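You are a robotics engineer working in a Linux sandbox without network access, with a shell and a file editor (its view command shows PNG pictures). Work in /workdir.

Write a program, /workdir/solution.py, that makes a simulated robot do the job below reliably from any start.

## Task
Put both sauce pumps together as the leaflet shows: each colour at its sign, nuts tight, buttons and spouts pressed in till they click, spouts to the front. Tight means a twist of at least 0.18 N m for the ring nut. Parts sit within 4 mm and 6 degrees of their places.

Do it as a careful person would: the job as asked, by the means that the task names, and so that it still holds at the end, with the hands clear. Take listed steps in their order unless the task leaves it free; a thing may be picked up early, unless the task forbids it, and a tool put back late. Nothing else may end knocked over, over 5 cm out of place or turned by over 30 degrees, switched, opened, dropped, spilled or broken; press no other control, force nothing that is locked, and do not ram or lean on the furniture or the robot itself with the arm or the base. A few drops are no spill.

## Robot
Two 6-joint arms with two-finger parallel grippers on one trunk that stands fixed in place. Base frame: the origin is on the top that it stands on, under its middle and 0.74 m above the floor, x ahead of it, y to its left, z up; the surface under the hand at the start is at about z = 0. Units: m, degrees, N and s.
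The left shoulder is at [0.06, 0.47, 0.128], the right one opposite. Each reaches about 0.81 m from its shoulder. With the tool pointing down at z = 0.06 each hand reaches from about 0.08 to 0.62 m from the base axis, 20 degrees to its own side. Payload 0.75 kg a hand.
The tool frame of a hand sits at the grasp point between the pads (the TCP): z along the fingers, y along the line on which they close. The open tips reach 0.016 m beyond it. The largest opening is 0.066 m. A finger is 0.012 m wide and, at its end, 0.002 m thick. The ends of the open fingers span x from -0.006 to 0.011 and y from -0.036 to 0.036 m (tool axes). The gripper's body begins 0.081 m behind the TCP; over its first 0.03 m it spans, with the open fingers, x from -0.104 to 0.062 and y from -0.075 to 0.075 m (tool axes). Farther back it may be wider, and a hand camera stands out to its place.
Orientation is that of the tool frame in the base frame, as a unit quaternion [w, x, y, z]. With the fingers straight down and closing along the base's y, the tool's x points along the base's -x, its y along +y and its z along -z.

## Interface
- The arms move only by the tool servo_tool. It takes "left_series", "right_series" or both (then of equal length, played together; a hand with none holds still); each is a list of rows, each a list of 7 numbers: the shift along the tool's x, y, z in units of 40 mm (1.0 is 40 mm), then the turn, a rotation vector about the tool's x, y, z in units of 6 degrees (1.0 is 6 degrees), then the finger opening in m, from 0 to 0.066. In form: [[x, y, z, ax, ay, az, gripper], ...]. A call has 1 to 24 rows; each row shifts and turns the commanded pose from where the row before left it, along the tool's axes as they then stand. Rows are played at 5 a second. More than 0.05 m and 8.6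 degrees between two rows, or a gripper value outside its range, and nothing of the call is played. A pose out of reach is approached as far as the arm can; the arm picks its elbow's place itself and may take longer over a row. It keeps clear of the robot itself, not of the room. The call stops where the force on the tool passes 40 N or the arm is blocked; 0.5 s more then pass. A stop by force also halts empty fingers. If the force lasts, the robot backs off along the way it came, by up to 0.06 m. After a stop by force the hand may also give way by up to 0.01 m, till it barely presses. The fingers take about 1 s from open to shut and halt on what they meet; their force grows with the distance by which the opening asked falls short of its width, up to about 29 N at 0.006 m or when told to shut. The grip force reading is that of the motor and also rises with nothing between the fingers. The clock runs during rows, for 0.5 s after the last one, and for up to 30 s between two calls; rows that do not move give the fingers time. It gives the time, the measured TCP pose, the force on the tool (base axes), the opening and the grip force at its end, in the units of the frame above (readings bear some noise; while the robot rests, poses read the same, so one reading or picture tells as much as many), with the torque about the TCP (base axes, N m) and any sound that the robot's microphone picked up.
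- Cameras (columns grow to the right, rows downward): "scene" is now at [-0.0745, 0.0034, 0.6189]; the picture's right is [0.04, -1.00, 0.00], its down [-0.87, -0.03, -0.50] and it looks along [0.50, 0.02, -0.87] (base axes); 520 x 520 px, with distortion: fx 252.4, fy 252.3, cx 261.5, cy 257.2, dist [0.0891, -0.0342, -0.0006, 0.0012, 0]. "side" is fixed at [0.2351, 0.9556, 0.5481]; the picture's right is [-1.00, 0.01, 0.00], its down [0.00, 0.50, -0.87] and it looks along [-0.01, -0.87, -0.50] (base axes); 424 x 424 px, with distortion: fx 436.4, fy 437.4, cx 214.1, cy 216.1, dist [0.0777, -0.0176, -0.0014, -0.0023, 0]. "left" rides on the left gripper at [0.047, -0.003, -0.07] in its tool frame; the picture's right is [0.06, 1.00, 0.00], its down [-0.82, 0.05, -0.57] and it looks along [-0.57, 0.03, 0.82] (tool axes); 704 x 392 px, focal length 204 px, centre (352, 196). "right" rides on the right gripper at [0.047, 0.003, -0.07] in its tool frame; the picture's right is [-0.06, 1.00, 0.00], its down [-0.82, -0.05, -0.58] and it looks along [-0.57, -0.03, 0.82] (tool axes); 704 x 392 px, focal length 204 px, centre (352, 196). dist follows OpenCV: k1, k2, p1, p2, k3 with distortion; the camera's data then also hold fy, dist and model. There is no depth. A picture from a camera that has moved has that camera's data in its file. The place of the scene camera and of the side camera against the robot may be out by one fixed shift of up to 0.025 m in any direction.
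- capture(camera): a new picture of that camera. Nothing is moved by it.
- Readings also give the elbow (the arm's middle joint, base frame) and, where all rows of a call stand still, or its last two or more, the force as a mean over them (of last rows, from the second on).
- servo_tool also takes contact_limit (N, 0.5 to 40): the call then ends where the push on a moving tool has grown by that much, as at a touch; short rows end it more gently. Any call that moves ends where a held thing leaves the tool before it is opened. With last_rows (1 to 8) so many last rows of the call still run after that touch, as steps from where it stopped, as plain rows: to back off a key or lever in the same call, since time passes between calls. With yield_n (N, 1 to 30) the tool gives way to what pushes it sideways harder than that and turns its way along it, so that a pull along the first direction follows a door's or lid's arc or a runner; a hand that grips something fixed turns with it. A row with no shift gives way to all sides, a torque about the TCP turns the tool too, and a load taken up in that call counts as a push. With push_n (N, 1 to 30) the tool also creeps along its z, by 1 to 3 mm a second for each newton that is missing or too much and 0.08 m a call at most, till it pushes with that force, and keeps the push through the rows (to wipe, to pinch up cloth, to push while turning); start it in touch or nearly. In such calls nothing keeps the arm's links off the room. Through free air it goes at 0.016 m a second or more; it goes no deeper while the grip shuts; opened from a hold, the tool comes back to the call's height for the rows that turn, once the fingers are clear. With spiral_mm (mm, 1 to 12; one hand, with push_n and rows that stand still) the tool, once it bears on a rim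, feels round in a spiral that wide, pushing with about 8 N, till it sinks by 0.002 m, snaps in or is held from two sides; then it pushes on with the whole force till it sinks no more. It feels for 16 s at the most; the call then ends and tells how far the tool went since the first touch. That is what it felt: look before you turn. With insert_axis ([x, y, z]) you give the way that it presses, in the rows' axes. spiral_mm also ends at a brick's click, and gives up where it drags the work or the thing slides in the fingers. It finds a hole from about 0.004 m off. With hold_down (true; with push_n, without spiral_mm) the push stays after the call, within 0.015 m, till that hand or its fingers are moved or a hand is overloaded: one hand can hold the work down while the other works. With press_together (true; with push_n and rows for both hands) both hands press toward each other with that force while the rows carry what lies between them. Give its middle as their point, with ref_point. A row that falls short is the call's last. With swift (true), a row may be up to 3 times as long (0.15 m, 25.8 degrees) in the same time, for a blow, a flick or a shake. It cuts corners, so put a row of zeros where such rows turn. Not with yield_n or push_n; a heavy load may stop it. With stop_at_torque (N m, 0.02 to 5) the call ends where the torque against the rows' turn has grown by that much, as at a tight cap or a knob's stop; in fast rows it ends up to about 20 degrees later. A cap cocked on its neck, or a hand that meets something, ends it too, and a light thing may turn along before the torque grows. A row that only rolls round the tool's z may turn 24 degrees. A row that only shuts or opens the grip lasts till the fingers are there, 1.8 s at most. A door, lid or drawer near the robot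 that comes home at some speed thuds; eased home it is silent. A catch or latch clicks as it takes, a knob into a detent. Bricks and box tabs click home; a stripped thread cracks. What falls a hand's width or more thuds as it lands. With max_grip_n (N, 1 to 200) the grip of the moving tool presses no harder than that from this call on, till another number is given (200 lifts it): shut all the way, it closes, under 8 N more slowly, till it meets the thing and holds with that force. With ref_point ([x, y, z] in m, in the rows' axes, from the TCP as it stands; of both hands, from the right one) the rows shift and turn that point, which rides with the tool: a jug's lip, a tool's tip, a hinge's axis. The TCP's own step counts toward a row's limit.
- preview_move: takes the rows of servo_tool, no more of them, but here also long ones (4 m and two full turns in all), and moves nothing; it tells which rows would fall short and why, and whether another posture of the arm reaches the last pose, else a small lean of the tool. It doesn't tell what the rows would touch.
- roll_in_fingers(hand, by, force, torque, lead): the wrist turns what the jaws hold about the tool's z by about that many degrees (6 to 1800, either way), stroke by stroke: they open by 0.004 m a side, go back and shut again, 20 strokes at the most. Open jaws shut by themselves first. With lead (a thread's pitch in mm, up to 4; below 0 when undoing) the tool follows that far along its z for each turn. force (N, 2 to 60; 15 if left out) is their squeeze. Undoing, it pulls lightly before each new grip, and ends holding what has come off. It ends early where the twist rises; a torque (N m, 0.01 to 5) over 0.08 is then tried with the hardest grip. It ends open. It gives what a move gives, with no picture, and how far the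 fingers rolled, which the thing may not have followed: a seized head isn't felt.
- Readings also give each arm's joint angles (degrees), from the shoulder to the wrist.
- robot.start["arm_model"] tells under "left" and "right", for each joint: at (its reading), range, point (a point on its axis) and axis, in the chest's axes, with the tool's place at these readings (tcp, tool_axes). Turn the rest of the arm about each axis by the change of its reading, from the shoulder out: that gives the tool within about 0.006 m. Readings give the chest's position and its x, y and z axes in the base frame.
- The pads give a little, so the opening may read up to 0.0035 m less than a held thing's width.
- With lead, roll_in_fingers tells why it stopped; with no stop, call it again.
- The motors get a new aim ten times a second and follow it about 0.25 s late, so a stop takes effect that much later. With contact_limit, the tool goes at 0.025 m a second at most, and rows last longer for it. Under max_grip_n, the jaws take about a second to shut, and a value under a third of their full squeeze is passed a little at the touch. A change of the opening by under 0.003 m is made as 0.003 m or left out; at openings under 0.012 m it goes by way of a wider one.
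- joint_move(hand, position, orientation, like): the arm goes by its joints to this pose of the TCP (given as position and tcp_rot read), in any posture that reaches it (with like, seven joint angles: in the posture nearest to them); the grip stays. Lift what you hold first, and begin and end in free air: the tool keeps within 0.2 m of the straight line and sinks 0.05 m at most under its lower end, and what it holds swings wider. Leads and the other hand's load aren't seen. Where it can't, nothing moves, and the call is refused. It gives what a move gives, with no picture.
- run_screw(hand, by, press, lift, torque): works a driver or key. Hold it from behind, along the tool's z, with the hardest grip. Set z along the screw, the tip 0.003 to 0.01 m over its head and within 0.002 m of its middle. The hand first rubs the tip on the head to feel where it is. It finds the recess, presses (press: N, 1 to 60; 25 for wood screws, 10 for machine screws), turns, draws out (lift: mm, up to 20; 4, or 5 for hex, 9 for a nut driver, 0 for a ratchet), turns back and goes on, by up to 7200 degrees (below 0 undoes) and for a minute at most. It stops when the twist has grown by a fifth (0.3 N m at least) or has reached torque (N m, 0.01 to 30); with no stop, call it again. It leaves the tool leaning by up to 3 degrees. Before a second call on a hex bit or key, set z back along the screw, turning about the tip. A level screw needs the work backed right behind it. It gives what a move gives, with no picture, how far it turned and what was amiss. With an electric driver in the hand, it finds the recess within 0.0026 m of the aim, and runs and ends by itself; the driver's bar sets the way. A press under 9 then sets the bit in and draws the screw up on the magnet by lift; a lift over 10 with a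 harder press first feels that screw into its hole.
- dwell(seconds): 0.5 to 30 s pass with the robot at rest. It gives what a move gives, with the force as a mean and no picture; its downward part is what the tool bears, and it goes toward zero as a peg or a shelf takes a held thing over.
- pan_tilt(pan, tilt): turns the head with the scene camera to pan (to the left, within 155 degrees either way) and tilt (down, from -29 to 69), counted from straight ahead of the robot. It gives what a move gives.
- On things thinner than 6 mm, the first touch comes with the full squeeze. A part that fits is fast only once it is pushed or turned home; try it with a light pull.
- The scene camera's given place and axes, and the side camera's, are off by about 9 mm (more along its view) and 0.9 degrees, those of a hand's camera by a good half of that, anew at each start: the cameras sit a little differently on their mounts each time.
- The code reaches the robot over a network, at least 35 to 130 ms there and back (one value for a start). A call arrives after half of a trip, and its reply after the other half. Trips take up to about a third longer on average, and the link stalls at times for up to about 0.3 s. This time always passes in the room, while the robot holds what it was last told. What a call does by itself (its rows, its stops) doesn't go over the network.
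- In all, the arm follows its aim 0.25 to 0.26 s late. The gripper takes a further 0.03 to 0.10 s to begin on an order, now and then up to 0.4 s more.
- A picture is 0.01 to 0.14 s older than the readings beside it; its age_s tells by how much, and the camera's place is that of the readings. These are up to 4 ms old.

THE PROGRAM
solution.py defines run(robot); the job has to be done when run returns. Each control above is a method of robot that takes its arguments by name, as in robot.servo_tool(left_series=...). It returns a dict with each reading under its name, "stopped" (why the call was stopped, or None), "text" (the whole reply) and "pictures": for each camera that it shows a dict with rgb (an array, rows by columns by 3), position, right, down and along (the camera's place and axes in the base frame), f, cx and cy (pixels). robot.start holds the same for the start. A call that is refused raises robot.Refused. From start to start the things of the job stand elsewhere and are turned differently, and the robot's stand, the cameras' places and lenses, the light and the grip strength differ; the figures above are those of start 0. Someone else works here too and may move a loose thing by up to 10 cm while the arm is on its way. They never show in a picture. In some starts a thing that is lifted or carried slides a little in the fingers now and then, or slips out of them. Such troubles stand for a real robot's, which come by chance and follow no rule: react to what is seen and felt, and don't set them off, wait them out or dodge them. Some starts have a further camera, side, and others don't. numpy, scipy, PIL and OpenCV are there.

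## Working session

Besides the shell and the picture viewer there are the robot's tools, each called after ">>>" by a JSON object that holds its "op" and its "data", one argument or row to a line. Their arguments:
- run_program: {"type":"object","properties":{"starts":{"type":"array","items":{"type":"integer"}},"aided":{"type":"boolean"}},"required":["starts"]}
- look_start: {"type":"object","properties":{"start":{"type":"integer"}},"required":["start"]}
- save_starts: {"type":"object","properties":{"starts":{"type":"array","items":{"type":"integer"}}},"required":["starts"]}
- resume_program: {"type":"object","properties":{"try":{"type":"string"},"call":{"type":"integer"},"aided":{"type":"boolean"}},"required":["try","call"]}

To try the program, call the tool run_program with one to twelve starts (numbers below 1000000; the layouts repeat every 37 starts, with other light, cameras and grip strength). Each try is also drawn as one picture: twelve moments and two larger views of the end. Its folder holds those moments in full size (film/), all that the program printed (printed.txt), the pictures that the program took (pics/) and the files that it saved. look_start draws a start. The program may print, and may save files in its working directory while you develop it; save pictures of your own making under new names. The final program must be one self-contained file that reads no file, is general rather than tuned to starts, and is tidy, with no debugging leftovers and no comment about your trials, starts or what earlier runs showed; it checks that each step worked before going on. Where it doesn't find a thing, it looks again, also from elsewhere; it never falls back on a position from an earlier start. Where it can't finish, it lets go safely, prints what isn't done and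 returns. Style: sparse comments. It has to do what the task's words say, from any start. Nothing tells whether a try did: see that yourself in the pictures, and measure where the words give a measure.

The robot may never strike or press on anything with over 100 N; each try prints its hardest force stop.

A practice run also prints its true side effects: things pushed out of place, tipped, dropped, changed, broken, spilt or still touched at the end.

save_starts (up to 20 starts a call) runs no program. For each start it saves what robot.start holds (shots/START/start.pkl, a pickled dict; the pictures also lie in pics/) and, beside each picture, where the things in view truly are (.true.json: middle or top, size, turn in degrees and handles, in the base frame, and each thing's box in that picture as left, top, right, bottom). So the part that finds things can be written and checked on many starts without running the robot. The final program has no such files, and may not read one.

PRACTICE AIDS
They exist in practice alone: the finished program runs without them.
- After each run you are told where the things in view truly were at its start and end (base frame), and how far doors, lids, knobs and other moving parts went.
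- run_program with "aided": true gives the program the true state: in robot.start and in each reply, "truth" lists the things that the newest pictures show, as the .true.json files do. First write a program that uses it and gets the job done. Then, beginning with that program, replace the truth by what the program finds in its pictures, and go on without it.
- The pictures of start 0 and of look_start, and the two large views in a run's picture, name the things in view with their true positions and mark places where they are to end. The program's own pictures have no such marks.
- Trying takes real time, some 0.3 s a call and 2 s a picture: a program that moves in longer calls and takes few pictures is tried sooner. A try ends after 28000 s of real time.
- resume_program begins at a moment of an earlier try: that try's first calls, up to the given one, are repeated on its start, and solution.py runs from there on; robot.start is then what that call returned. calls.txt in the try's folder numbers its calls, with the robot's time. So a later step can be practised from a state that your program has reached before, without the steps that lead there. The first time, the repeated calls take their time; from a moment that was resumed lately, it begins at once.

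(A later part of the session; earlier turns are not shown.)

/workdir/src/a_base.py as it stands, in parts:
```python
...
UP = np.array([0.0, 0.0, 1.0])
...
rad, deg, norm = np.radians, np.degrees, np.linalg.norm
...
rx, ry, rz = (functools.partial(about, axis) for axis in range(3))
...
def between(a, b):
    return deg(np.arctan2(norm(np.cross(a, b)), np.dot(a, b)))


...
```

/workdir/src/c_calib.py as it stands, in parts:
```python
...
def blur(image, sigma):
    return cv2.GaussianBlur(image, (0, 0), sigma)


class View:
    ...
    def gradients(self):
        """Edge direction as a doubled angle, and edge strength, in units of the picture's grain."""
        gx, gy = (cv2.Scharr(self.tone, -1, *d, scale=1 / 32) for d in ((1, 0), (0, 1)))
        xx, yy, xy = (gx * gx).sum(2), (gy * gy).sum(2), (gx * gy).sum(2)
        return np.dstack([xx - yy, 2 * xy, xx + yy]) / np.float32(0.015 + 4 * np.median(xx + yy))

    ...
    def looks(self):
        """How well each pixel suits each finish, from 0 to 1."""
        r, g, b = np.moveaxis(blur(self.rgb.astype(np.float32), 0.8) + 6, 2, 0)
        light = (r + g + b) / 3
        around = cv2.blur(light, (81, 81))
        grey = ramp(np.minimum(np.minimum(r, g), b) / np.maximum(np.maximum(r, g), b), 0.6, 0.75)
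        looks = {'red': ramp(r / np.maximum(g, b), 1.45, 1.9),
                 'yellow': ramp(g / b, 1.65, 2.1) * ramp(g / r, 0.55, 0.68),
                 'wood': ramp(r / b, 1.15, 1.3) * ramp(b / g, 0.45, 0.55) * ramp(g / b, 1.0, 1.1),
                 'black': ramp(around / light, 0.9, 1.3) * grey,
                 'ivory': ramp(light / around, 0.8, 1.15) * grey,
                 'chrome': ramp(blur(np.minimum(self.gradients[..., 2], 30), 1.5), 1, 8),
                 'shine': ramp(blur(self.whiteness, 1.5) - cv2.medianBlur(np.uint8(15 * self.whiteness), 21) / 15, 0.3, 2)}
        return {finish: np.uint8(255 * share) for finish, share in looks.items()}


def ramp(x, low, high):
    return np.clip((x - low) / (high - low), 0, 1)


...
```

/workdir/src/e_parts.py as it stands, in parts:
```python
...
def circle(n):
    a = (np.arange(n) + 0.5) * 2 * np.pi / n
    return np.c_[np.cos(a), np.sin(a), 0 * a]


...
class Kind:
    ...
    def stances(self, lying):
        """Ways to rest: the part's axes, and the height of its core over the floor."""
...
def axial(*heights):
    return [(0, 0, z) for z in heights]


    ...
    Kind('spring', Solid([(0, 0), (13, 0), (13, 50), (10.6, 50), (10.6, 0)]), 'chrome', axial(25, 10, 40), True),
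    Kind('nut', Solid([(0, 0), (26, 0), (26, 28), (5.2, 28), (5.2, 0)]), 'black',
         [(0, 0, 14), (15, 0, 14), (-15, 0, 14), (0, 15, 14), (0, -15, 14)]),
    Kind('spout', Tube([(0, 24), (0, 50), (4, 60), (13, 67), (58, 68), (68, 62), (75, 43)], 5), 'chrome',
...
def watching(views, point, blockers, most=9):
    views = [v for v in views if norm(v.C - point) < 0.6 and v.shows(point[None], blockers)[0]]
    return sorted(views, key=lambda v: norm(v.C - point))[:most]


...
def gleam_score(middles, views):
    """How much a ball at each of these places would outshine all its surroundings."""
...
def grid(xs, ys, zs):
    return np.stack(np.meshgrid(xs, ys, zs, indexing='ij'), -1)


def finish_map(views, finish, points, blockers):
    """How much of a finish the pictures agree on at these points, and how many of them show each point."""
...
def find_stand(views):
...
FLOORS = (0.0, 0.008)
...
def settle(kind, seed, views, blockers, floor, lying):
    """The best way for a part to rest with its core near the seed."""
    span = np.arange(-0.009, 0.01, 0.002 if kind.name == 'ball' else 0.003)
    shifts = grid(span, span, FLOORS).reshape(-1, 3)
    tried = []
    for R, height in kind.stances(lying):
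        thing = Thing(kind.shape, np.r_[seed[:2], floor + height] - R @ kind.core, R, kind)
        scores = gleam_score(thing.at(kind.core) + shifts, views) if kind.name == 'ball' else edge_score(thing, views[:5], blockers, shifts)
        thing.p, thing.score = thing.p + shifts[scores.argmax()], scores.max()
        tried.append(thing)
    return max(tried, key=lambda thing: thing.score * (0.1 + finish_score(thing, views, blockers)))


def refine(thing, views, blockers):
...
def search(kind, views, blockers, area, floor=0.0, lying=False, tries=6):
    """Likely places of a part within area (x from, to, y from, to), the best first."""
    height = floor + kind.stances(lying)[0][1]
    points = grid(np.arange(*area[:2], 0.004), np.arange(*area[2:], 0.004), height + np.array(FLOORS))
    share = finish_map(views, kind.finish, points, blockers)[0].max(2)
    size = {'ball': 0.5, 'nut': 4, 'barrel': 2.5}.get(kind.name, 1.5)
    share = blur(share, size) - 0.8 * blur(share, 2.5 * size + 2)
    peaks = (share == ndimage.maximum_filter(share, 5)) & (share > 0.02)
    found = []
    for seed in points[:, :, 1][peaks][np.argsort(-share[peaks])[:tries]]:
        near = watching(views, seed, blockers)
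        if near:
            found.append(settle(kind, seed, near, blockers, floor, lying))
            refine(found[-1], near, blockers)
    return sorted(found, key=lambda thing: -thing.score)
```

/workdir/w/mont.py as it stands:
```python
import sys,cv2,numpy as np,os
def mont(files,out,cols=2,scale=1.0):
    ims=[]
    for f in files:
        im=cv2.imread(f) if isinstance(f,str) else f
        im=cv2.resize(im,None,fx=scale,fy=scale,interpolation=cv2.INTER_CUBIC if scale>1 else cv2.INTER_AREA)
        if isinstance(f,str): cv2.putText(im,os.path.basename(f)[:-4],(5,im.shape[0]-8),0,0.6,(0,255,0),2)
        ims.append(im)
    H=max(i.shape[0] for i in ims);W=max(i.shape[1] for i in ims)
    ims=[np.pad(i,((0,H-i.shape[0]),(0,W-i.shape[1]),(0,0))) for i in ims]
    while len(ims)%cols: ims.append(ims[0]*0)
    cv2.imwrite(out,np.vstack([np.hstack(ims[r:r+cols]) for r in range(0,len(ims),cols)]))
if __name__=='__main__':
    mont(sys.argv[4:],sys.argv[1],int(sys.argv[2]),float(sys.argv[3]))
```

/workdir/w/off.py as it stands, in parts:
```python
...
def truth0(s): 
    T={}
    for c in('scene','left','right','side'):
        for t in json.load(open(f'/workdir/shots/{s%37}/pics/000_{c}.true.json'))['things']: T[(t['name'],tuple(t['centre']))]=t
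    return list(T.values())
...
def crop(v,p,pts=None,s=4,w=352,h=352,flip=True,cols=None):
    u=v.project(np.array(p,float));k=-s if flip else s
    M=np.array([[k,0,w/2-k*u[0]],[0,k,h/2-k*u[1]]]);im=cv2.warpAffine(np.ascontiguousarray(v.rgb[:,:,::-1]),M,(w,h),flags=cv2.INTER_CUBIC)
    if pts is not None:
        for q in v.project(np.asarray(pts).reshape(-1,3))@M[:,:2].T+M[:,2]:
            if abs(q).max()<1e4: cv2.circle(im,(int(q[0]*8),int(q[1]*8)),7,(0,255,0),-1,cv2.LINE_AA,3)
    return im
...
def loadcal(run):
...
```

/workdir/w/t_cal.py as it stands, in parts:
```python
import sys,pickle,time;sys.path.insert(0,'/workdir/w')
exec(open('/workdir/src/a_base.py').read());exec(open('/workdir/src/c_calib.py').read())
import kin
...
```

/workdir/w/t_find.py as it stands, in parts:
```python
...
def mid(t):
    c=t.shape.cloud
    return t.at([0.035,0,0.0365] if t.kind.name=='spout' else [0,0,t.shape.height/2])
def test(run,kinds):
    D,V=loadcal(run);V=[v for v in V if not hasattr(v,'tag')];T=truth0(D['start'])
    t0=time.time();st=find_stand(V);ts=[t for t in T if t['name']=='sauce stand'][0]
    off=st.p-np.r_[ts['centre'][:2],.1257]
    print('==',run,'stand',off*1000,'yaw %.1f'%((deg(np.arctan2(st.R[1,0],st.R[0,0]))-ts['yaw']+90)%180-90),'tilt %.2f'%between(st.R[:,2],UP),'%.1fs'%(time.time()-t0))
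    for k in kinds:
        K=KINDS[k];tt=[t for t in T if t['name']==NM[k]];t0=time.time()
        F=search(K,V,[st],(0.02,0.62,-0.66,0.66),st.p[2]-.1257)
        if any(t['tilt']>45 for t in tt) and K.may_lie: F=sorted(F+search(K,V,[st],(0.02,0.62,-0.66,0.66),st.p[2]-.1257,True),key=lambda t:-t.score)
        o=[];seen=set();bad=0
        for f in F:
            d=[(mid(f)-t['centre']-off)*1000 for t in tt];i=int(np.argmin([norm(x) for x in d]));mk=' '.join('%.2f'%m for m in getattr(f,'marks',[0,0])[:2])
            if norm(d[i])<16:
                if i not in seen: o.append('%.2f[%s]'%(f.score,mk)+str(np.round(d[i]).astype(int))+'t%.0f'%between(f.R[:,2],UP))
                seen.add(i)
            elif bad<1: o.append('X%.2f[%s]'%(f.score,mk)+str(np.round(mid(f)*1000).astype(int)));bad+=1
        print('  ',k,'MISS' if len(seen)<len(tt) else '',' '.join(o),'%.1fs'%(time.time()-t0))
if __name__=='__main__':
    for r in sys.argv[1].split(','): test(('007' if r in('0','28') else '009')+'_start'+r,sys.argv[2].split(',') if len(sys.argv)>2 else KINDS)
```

View /workdir/w/a.png

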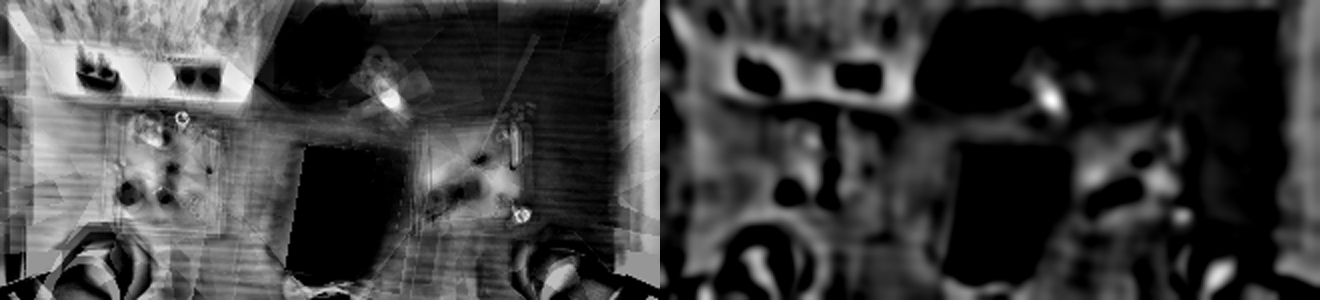

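```bash
cd /workdir && python3 - <<'EOF'
p='/workdir/src/c_calib.py';s=open(p).read()
a=s.index("        r, g, b = np.moveaxis(blur(self.rgb");b=s.index("        return {finish: np.uint8")
s=s[:a]+'''        rgb = blur(self.rgb.astype(np.float32), 0.8) + 4
        fingers = rgb[self.free == 0][::7]
        r, g, b = np.moveaxis(rgb / np.median(fingers / fingers[:, 1:2], 0).astype(np.float32), 2, 0)
        light = (r + g + b) / 3
        around = cv2.medianBlur(np.uint8(np.minimum(light, 255)), 91) + np.float32(4)
        grey = ramp(np.minimum(np.minimum(r, g), b) / np.maximum(np.maximum(r, g), b), 0.72, 0.84)
        looks = {'red': ramp(r / np.maximum(g, b), 1.45, 1.9),
                 'yellow': ramp(g / b, 1.6, 2.0) * ramp(g / r, 0.55, 0.68),
                 'wood': ramp(r / b, 1.12, 1.25) * ramp(b / g, 0.5, 0.6) * ramp(g / b, 1.0, 1.08),
                 'black': ramp(cv2.medianBlur(np.uint8(np.minimum(light, 255)), 25) / light, 1.3, 2.5),
                 'ivory': ramp(light / around, 0.95, 1.35) * grey,
                 'chrome': ramp(blur(np.minimum(self.gradients[..., 2], 30), 1.5), 1, 8),
                 'shine': ramp(blur(self.whiteness, 1.5) - cv2.medianBlur(np.uint8(15 * self.whiteness), 21) / 15, 0.3, 2)}
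'''+s[b:]
open(p,'w').write(s)
p='/workdir/src/e_parts.py';s=open(p).read()
s=s.replace("""'black',
         [(0, 0, 14), (15, 0, 14), (-15, 0, 14), (0, 15, 14), (0, -15, 14)]),""","""'black', axial(27)),""")
s=s.replace("""    shifts = grid(span, span, FLOORS).reshape(-1, 3)
    tried = []
    for R, height in kind.stances(lying):
""","""    lengthwise = np.arange(-0.024, 0.025, 0.003) if lying or not kind.shape.round else span
    tried = []
    for R, height in kind.stances(lying):
        heading = R[:, 2 if lying else 0]
        shifts = grid(lengthwise, span, FLOORS).reshape(-1, 3) @ rz(np.arctan2(heading[1], heading[0])).T
""")
s=s.replace("{'ball': 0.5, 'nut': 4, 'barrel': 2.5}","{'ball': 0.5, 'nut': 0.5, 'barrel': 2.5}")
s=s.replace("tries=6","tries=10")
s=s.replace("            refine(found[-1], near, blockers)\n","            refine(found[-1], near, blockers)\n            found[-1].rank = len(found)\n")
open(p,'w').write(s)
p='/workdir/w/t_find.py';s=open(p).read()
s=s.replace("""'%.2f[%s]'%(f.score,mk)+str(np.round(d[i]).astype(int))+'t%.0f'%between(f.R[:,2],UP))""","""'%d#%d(%d,%d,%d)'%(f.score*100,f.rank,*np.round(d[i]))+('t%.0f'%between(f.R[:,2],UP) if f.R[2,2]<.998 else ''))""")
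s=s.replace("""o.append('X%.2f[%s]'%(f.score,mk)+str(np.round(mid(f)*1000).astype(int)));bad+=1""","""o.append('X%d'%(f.score*100));bad+=1""")
s=s.replace("""print('  ',k,'MISS' if len(seen)<len(tt) else '',' '.join(o),'%.1fs'%(time.time()-t0))""","""OUT.setdefault(k,[]).append(str(D['start'])+': '+('MISS ' if len(seen)<len(tt) else '')+' '.join(o))""")
s=s.replace("    print('==',run","    0 and print('==',run").replace("def mid","OUT={}\ndef mid")
s=s.replace("sys.argv[1].split(',')","sys.argv[1].replace('all','0,2,4,5,8,14,15,19,21,26,28,29,31,34').split(',')")
s+="    for k,o in OUT.items(): print('==',k,' | '.join(o))\n"
open(p,'w').write(s)
EOF
export OMP_NUM_THREADS=1; time (python3 w/t_find.py all barrel,nut,ball,spout > w/o0.txt & python3 w/t_find.py all "spring,red plunger,yellow plunger,red button,yellow button" > w/o1.txt; wait); cat w/o0.txt w/o1.txt
```

```text
== barrel 0: 69#1(-1,0,-1) 44#7(-1,1,-3) X8 | 2: 69#1(2,2,0) 56#5(-3,1,0) X12 | 4: 62#1(0,1,-1) 46#10(-2,1,0) X13 | 5: 62#1(-2,0,-1) 60#2(1,0,0) X7 | 8: 67#1(1,0,0) 65#2(-1,-1,-1) X10 | 14: 67#1(1,2,0) 57#4(-3,-1,-1) X8 | 15: 68#1(1,0,-2) 52#4(0,0,0) X9 | 19: MISS 59#1(-2,2,0) X15 | 21: 74#1(1,2,-1) 60#7(-3,1,0) X12 | 26: MISS 69#1(-2,-1,0) X16 | 28: 65#1(-2,-1,-1) 58#3(1,-4,-1) X15 | 29: MISS 61#1(-1,-1,0) X23 | 31: 63#1(0,0,0) 62#3(0,1,-1) X9 | 34: 58#1(0,-1,0) 56#4(0,1,1) X23
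== nut 0: 56#1(-1,1,-2) 53#2(0,0,2) X9 | 2: 52#2(-5,0,-1) 49#1(2,1,0) X12 | 4: 61#1(0,1,-2) 56#2(-2,1,1) X11 | 5: 66#1(2,-1,0) 59#2(-2,1,-1) X11 | 8: 64#2(-1,-1,-1) 52#1(1,0,0) X9 | 14: 63#1(-4,-2,-1) 53#2(2,2,-1) X9 | 15: 58#2(0,1,-1) 51#1(1,0,-1) X9 | 19: 56#1(-1,1,1) 47#2(-2,3,-1) X12 | 21: 63#2(-3,1,-2) 48#1(2,0,0) X13 | 26: 61#2(1,0,0) 52#1(-1,-1,1) X10 | 28: 58#1(1,-3,0) 49#2(-2,-1,0) X10 | 29: 64#1(0,0,0) 48#2(-1,-1,1) X11 | 31: 60#1(1,0,-1) 56#2(0,1,0) X9 | 34: 58#1(0,1,0) 43#2(0,0,0) X8
== ball 0: 87#1(1,1,0) X40 40#4(1,3,0) | 2: 85#1(4,3,0) 43#2(-4,6,1) X31 | 4: 63#1(0,1,0) 46#6(2,1,0) X29 | 5: 89#1(1,1,0) 85#2(-2,1,0) X20 | 8: 75#1(1,0,0) 43#5(0,-1,1) X26 | 14: 83#3(1,1,-2) 77#1(3,3,0) X21 | 15: 84#1(-1,0,1) 72#2(0,2,1) X15 | 19: 85#1(-5,3,0) 54#2(0,2,0) X16 | 21: 88#1(2,2,0) 69#2(0,3,1) X14 | 26: 80#2(-2,2,-3) 50#1(3,2,0) X32 | 28: 75#1(-2,1,1) 49#2(1,-2,0) X36 | 29: MISS 71#1(-1,-2,1) X36 | 31: 83#1(1,0,0) 62#6(2,1,1) X13 | 34: 90#1(0,0,0) X35 26#3(2,2,-2)
== spout 0: 58#1(0,-1,-1) 56#8(0,0,-1) X25 | 2: 53#7(3,1,-1) 46#10(-5,1,0) X27 | 4: 56#2(1,0,-1) 51#6(-4,1,0) X25 | 5: MISS 61#8(-2,0,0) X21 | 8: 52#2(3,0,0) 49#5(0,-1,0) X35 | 14: 55#1(3,2,0) X48 43#5(-4,-2,-1) | 15: 52#3(-2,0,-1) 50#7(-2,1,1) X26 | 19: 56#8(-6,2,-1) 51#4(-2,0,0) X17 | 21: 58#2(5,-1,-2) 50#5(-1,2,0) X24 | 26: 52#6(1,-1,0) 50#1(-4,-1,1) X22 | 28: 55#1(-3,-2,-1) 47#5(0,-3,0) X22 | 29: 52#2(-1,-1,1) 48#9(-1,0,1) X21 | 31: 60#6(1,0,0) 45#7(1,1,1) X22 | 34: 54#2(1,-1,0) 46#10(-3,1,1) X23
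== spring 0: 49#3(0,-1,-1) 39#6(1,1,-5) X29 | 2: 56#4(5,0,-1) X30 24#3(-4,1,0)t90 | 4: 51#2(1,1,-1) 40#1(-2,1,-1) X16 | 5: 53#1(-2,1,0) 34#9(1,-1,-1) X18 | 8: 45#2(2,0,1) 38#1(-1,0,-2) X16 | 14: 50#6(2,2,0) 31#4(-4,-2,-2)t91 X18 | 15: 51#9(1,1,-1) 40#1(0,2,-1) X13 | 19: 53#1(-3,2,0) 43#7(0,0,1) X30 | 21: 54#1(2,1,-2) 37#4(-4,2,-1) X13 | 26: 47#6(-2,-1,-1) 43#1(1,0,-1) X14 | 28: 46#3(-2,0,-2) 41#2(2,-4,-1) X12 | 29: 43#10(0,-2,0) 42#8(0,0,-1) X30 | 31: 48#2(1,-1,-2) 34#3(1,0,0) X16 | 34: 46#3(0,0,-1) 35#1(2,2,-1) X28
== red plunger 0: 58#1(0,1,1) X13 | 2: 59#1(4,3,1) X8 | 4: 60#1(1,-1,-2)t100 X14 | 5: 59#1(-3,0,0) X9 | 8: 44#2(2,1,1) X7 | 14: 59#1(3,2,-2) X14 | 15: 64#1(1,1,-1) X13 | 19: 51#1(0,0,0)t100 X14 | 21: 54#2(2,1,-2) X8 | 26: 53#2(-2,0,1) X13 | 28: 57#1(-3,-3,-1)t101 X12 | 29: 51#2(-1,0,2) X14 | 31: 61#2(2,-1,0)t100 X15 | 34: 54#1(0,-1,1) X11
== yellow plunger 0: 55#1(-1,1,-1) X12 | 2: 54#1(-4,1,1) X16 | 4: 57#1(-2,2,0) X13 | 5: 60#1(1,1,0) X12 | 8: 59#1(-2,-1,-1) X13 | 14: 58#1(-3,-2,1) X12 | 15: 55#2(-1,1,0)t100 X22 | 19: 61#1(-1,0,0) X13 | 21: 42#2(-3,2,0) X14 | 26: 60#2(1,0,0)t102 X22 | 28: 65#1(1,-3,0) X13 | 29: 39#1(-3,-1,3) X14 | 31: 63#1(1,0,0) X12 | 34: 55#1(1,1,1) X12
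== red button 0: 69#2(0,1,-1) X31 | 2: 69#2(-3,0,0) X28 | 4: 67#2(-2,1,0) X21 | 5: 70#2(1,0,0) X31 | 8: 73#1(-1,0,-1) X20 | 14: 74#1(-2,-2,-1) X15 | 15: 68#2(0,0,1) X22 | 19: 71#2(-1,0,1) X20 | 21: 67#1(-2,2,0) X20 | 26: 73#1(1,0,0) X18 | 28: 70#1(1,-3,0) X20 | 29: 72#1(1,0,0) X13 | 31: 65#1(0,0,0) X21 | 34: 65#2(1,1,1) X25
== yellow button 0: 71#2(0,0,1) X24 | 2: 75#1(3,0,1) X26 | 4: 72#2(1,0,0) X26 | 5: 73#2(-2,0,0) X20 | 8: 73#2(1,0,1) X21 | 14: 71#2(2,1,1) X25 | 15: 75#1(0,0,-1) X17 | 19: 76#2(-2,3,0) X32 | 21: 75#1(2,0,0) X20 | 26: 75#1(-2,-1,1) X19 | 28: 74#2(-3,-1,0) X23 | 29: 71#2(-1,-1,1) X26 | 31: 73#2(0,1,1) X17 | 34: 71#2(1,-1,0) X24
real	1m55.779s
user	3m37.654s
sys	0m2.425s
```

```bash
cd /workdir && export OMP_NUM_THREADS=1 && python3 -c "
exec(open('w/off.py').read())
ims=[]
for run in ('007_start0','009_start29','009_start34','009_start8','009_start4'):
    D,V=loadcal(run);V=[v for v in V if not hasattr(v,'tag')];st=find_stand(V)
    ts=[t for t in truth0(D['start']) if t['name']=='sauce stand'][0];off=st.p-np.r_[ts['centre'][:2],.1257]
    T=[t for t in truth0(D['start']) if 'ball' in t['name']]
    sc=[]
    for t in T:
        c=np.array(t['centre'])+off;W=watching(V,c,[st]);sh=grid(*[np.arange(-.006,.007,.001)]*2,[0]).reshape(-1,3);s=gleam_score(c+sh,W);sc.append((s.max(),c+sh[s.argmax()],W))
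    s,c,W=min(sc,key=lambda x:x[0]);print(run,s,c,[round(float(gleam_score(c[None],[v])[0]*2),2) for v in W])
    for v in (W*8)[:8]: ims.append(crop(v,c,s=3500*norm(v.C-c)/204,w=150,h=150))
mont(ims,'w/a.png',8,1)
"
```

```text
007_start0 0.393929 [0.29 0.44 0.02] [0.63, 0.48, 0.41, 0.6, 0.6, -0.0]
009_start29 0.09270375 [0.37 0.28 0.02] [0.23, 0.17, 0.16, 0.04, -0.04, 0.26, 0.14, 0.1, -0.11]
009_start34 0.32094267 [0.22 0.23 0.02] [0.64, 0.44, 0.51, 0.65, 0.52, 0.12, -0.31]
009_start8 0.41094503 [ 0.21 -0.28  0.01] [0.32, 0.73, 0.43, 0.37, 0.34, 0.21, 0.68, 0.57, 0.43]
009_start4 0.4557519 [ 0.26 -0.51  0.01] [0.65, 0.51, 0.67]
```

View /workdir/w/a.png

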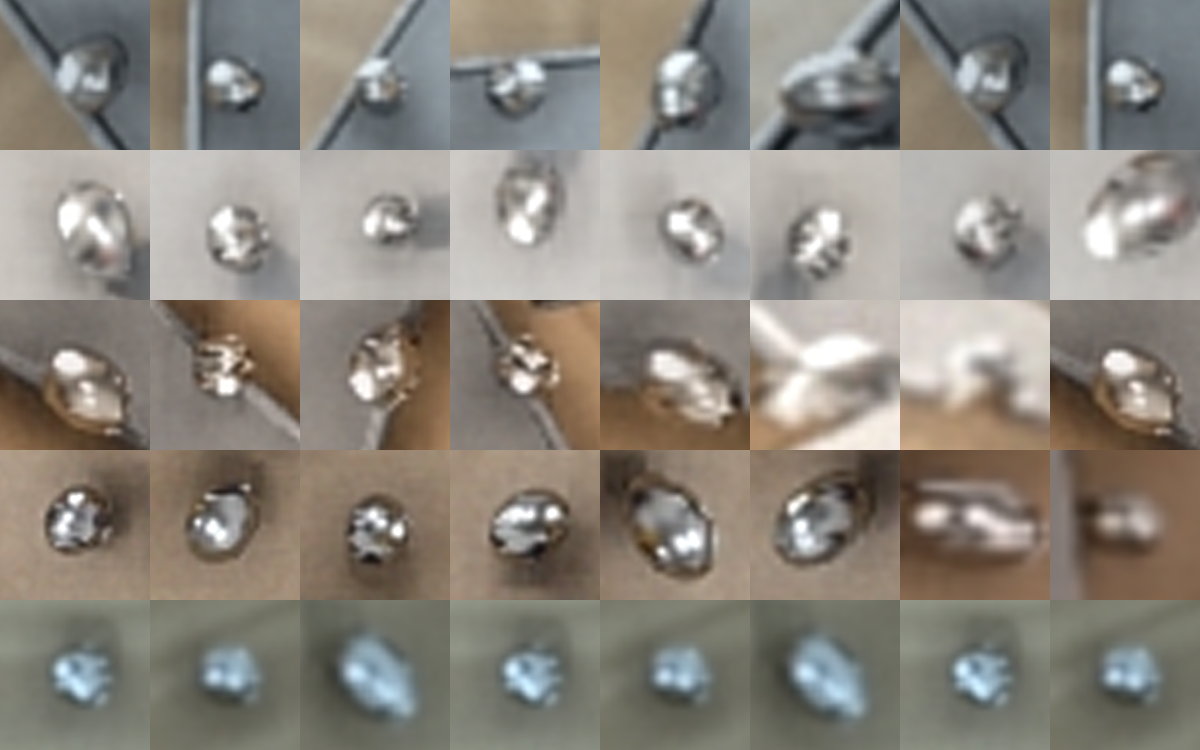

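```bash
cd /workdir && export OMP_NUM_THREADS=1 && python3 -c "
exec(open('w/off.py').read())
import collections
N=collections.defaultdict(list)
for s in range(37):
    for t in truth0(s): N[t['name']].append(t)
for k,v in N.items():
    c=np.array([t['centre'] for t in v]);c[:,1]=abs(c[:,1]) if 'stand' not in k else c[:,1]
    print(k,len(v),v[0]['size'],c.min(0),c.max(0),sorted(int(t['yaw']) for t in v)[::max(len(v)//6,1)])
ims=[]
for run in ('009_start2','009_start19','009_start34','009_start5'):
    D,V=loadcal(run);X=D['X'];st=find_stand(V)
    P=grid(np.arange(0.8,-0.1,-0.004),np.arange(0.8,-0.9,-0.004),[0.004])[:,:,0]
    m,c=finish_map(V,'wood',P,[st]);y,_=finish_map(V,'yellow',P+0.03*UP,[st])
    im=np.uint8(np.dstack([(c==0)*.5,m,y])*255);im=cv2.resize(im,None,fx=1.6,fy=1.6)
    for p in X[X[:,2]>0.02]: cv2.circle(im,(int((0.8-p[1])*400),int((0.8-p[0])*400)),0,(255,int(min(p[2]*1000,255)),255),-1)
    ims.append(im)
mont(ims,'w/a.png',2,1)
"
```

```text
sauce stand 37 [0.254, 0.144, 0.141] [ 0.2  -0.14  0.07] [0.35 0.12 0.07] [-173, -99, -15, 8, 47, 146, 179]
pump barrel 74 [0.038, 0.038, 0.092] [0.28 0.12 0.05] [0.5  0.5  0.05] [-178, -100, -85, -29, 42, 110, 179]
valve ball 71 [0.016, 0.016, 0.016] [0.08 0.01 0.01] [0.5  0.59 0.02] [-178, -140, -82, -9, 40, 112, 164]
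pump spring 74 [0.026, 0.026, 0.05] [0.16 0.03 0.01] [0.47 0.54 0.03] [-180, -140, -75, -9, 62, 121, 172]
red plunger 37 [0.026, 0.026, 0.064] [0.21 0.15 0.01] [0.53 0.54 0.04] [-156, -106, -59, -10, 33, 102, 177]
yellow plunger 37 [0.026, 0.026, 0.064] [0.15 0.13 0.01] [0.45 0.44 0.04] [-174, -128, -88, -29, 58, 139, 178]
ring nut 74 [0.052, 0.052, 0.028] [0.2  0.12 0.02] [0.31 0.44 0.02] [-142, -94, -91, -90, -88, -78, 114]
red pump button 37 [0.038, 0.038, 0.028] [0.22 0.16 0.02] [0.31 0.36 0.02] [-150, -96, -91, -90, -86, 4, 168]
spout 74 [0.018, 0.088, 0.073] [0.31 0.07 0.04] [0.41 0.54 0.04] [-104, -94, -91, -90, -90, -87, -77]
yellow pump button 37 [0.038, 0.038, 0.028] [0.21 0.2  0.02] [0.31 0.45 0.02] [-177, -99, -91, -90, -86, -77, 76]
grey parts tray 29 [0.24, 0.24, 0.03] [0.29 0.16 0.01] [0.36 0.36 0.01] [-99, -93, -91, -90, -90, -90, -88, -78]
purple parts tray 10 [0.24, 0.24, 0.03] [0.3  0.25 0.01] [0.36 0.45 0.01] [-99, -97, -94, -94, -92, -92, -89, -87, -85, -84]
sauce pump leaflet 1 [0.42, 0.193, 0.265] [0.55 0.43 0.13] [0.55 0.43 0.13] [-88]
```

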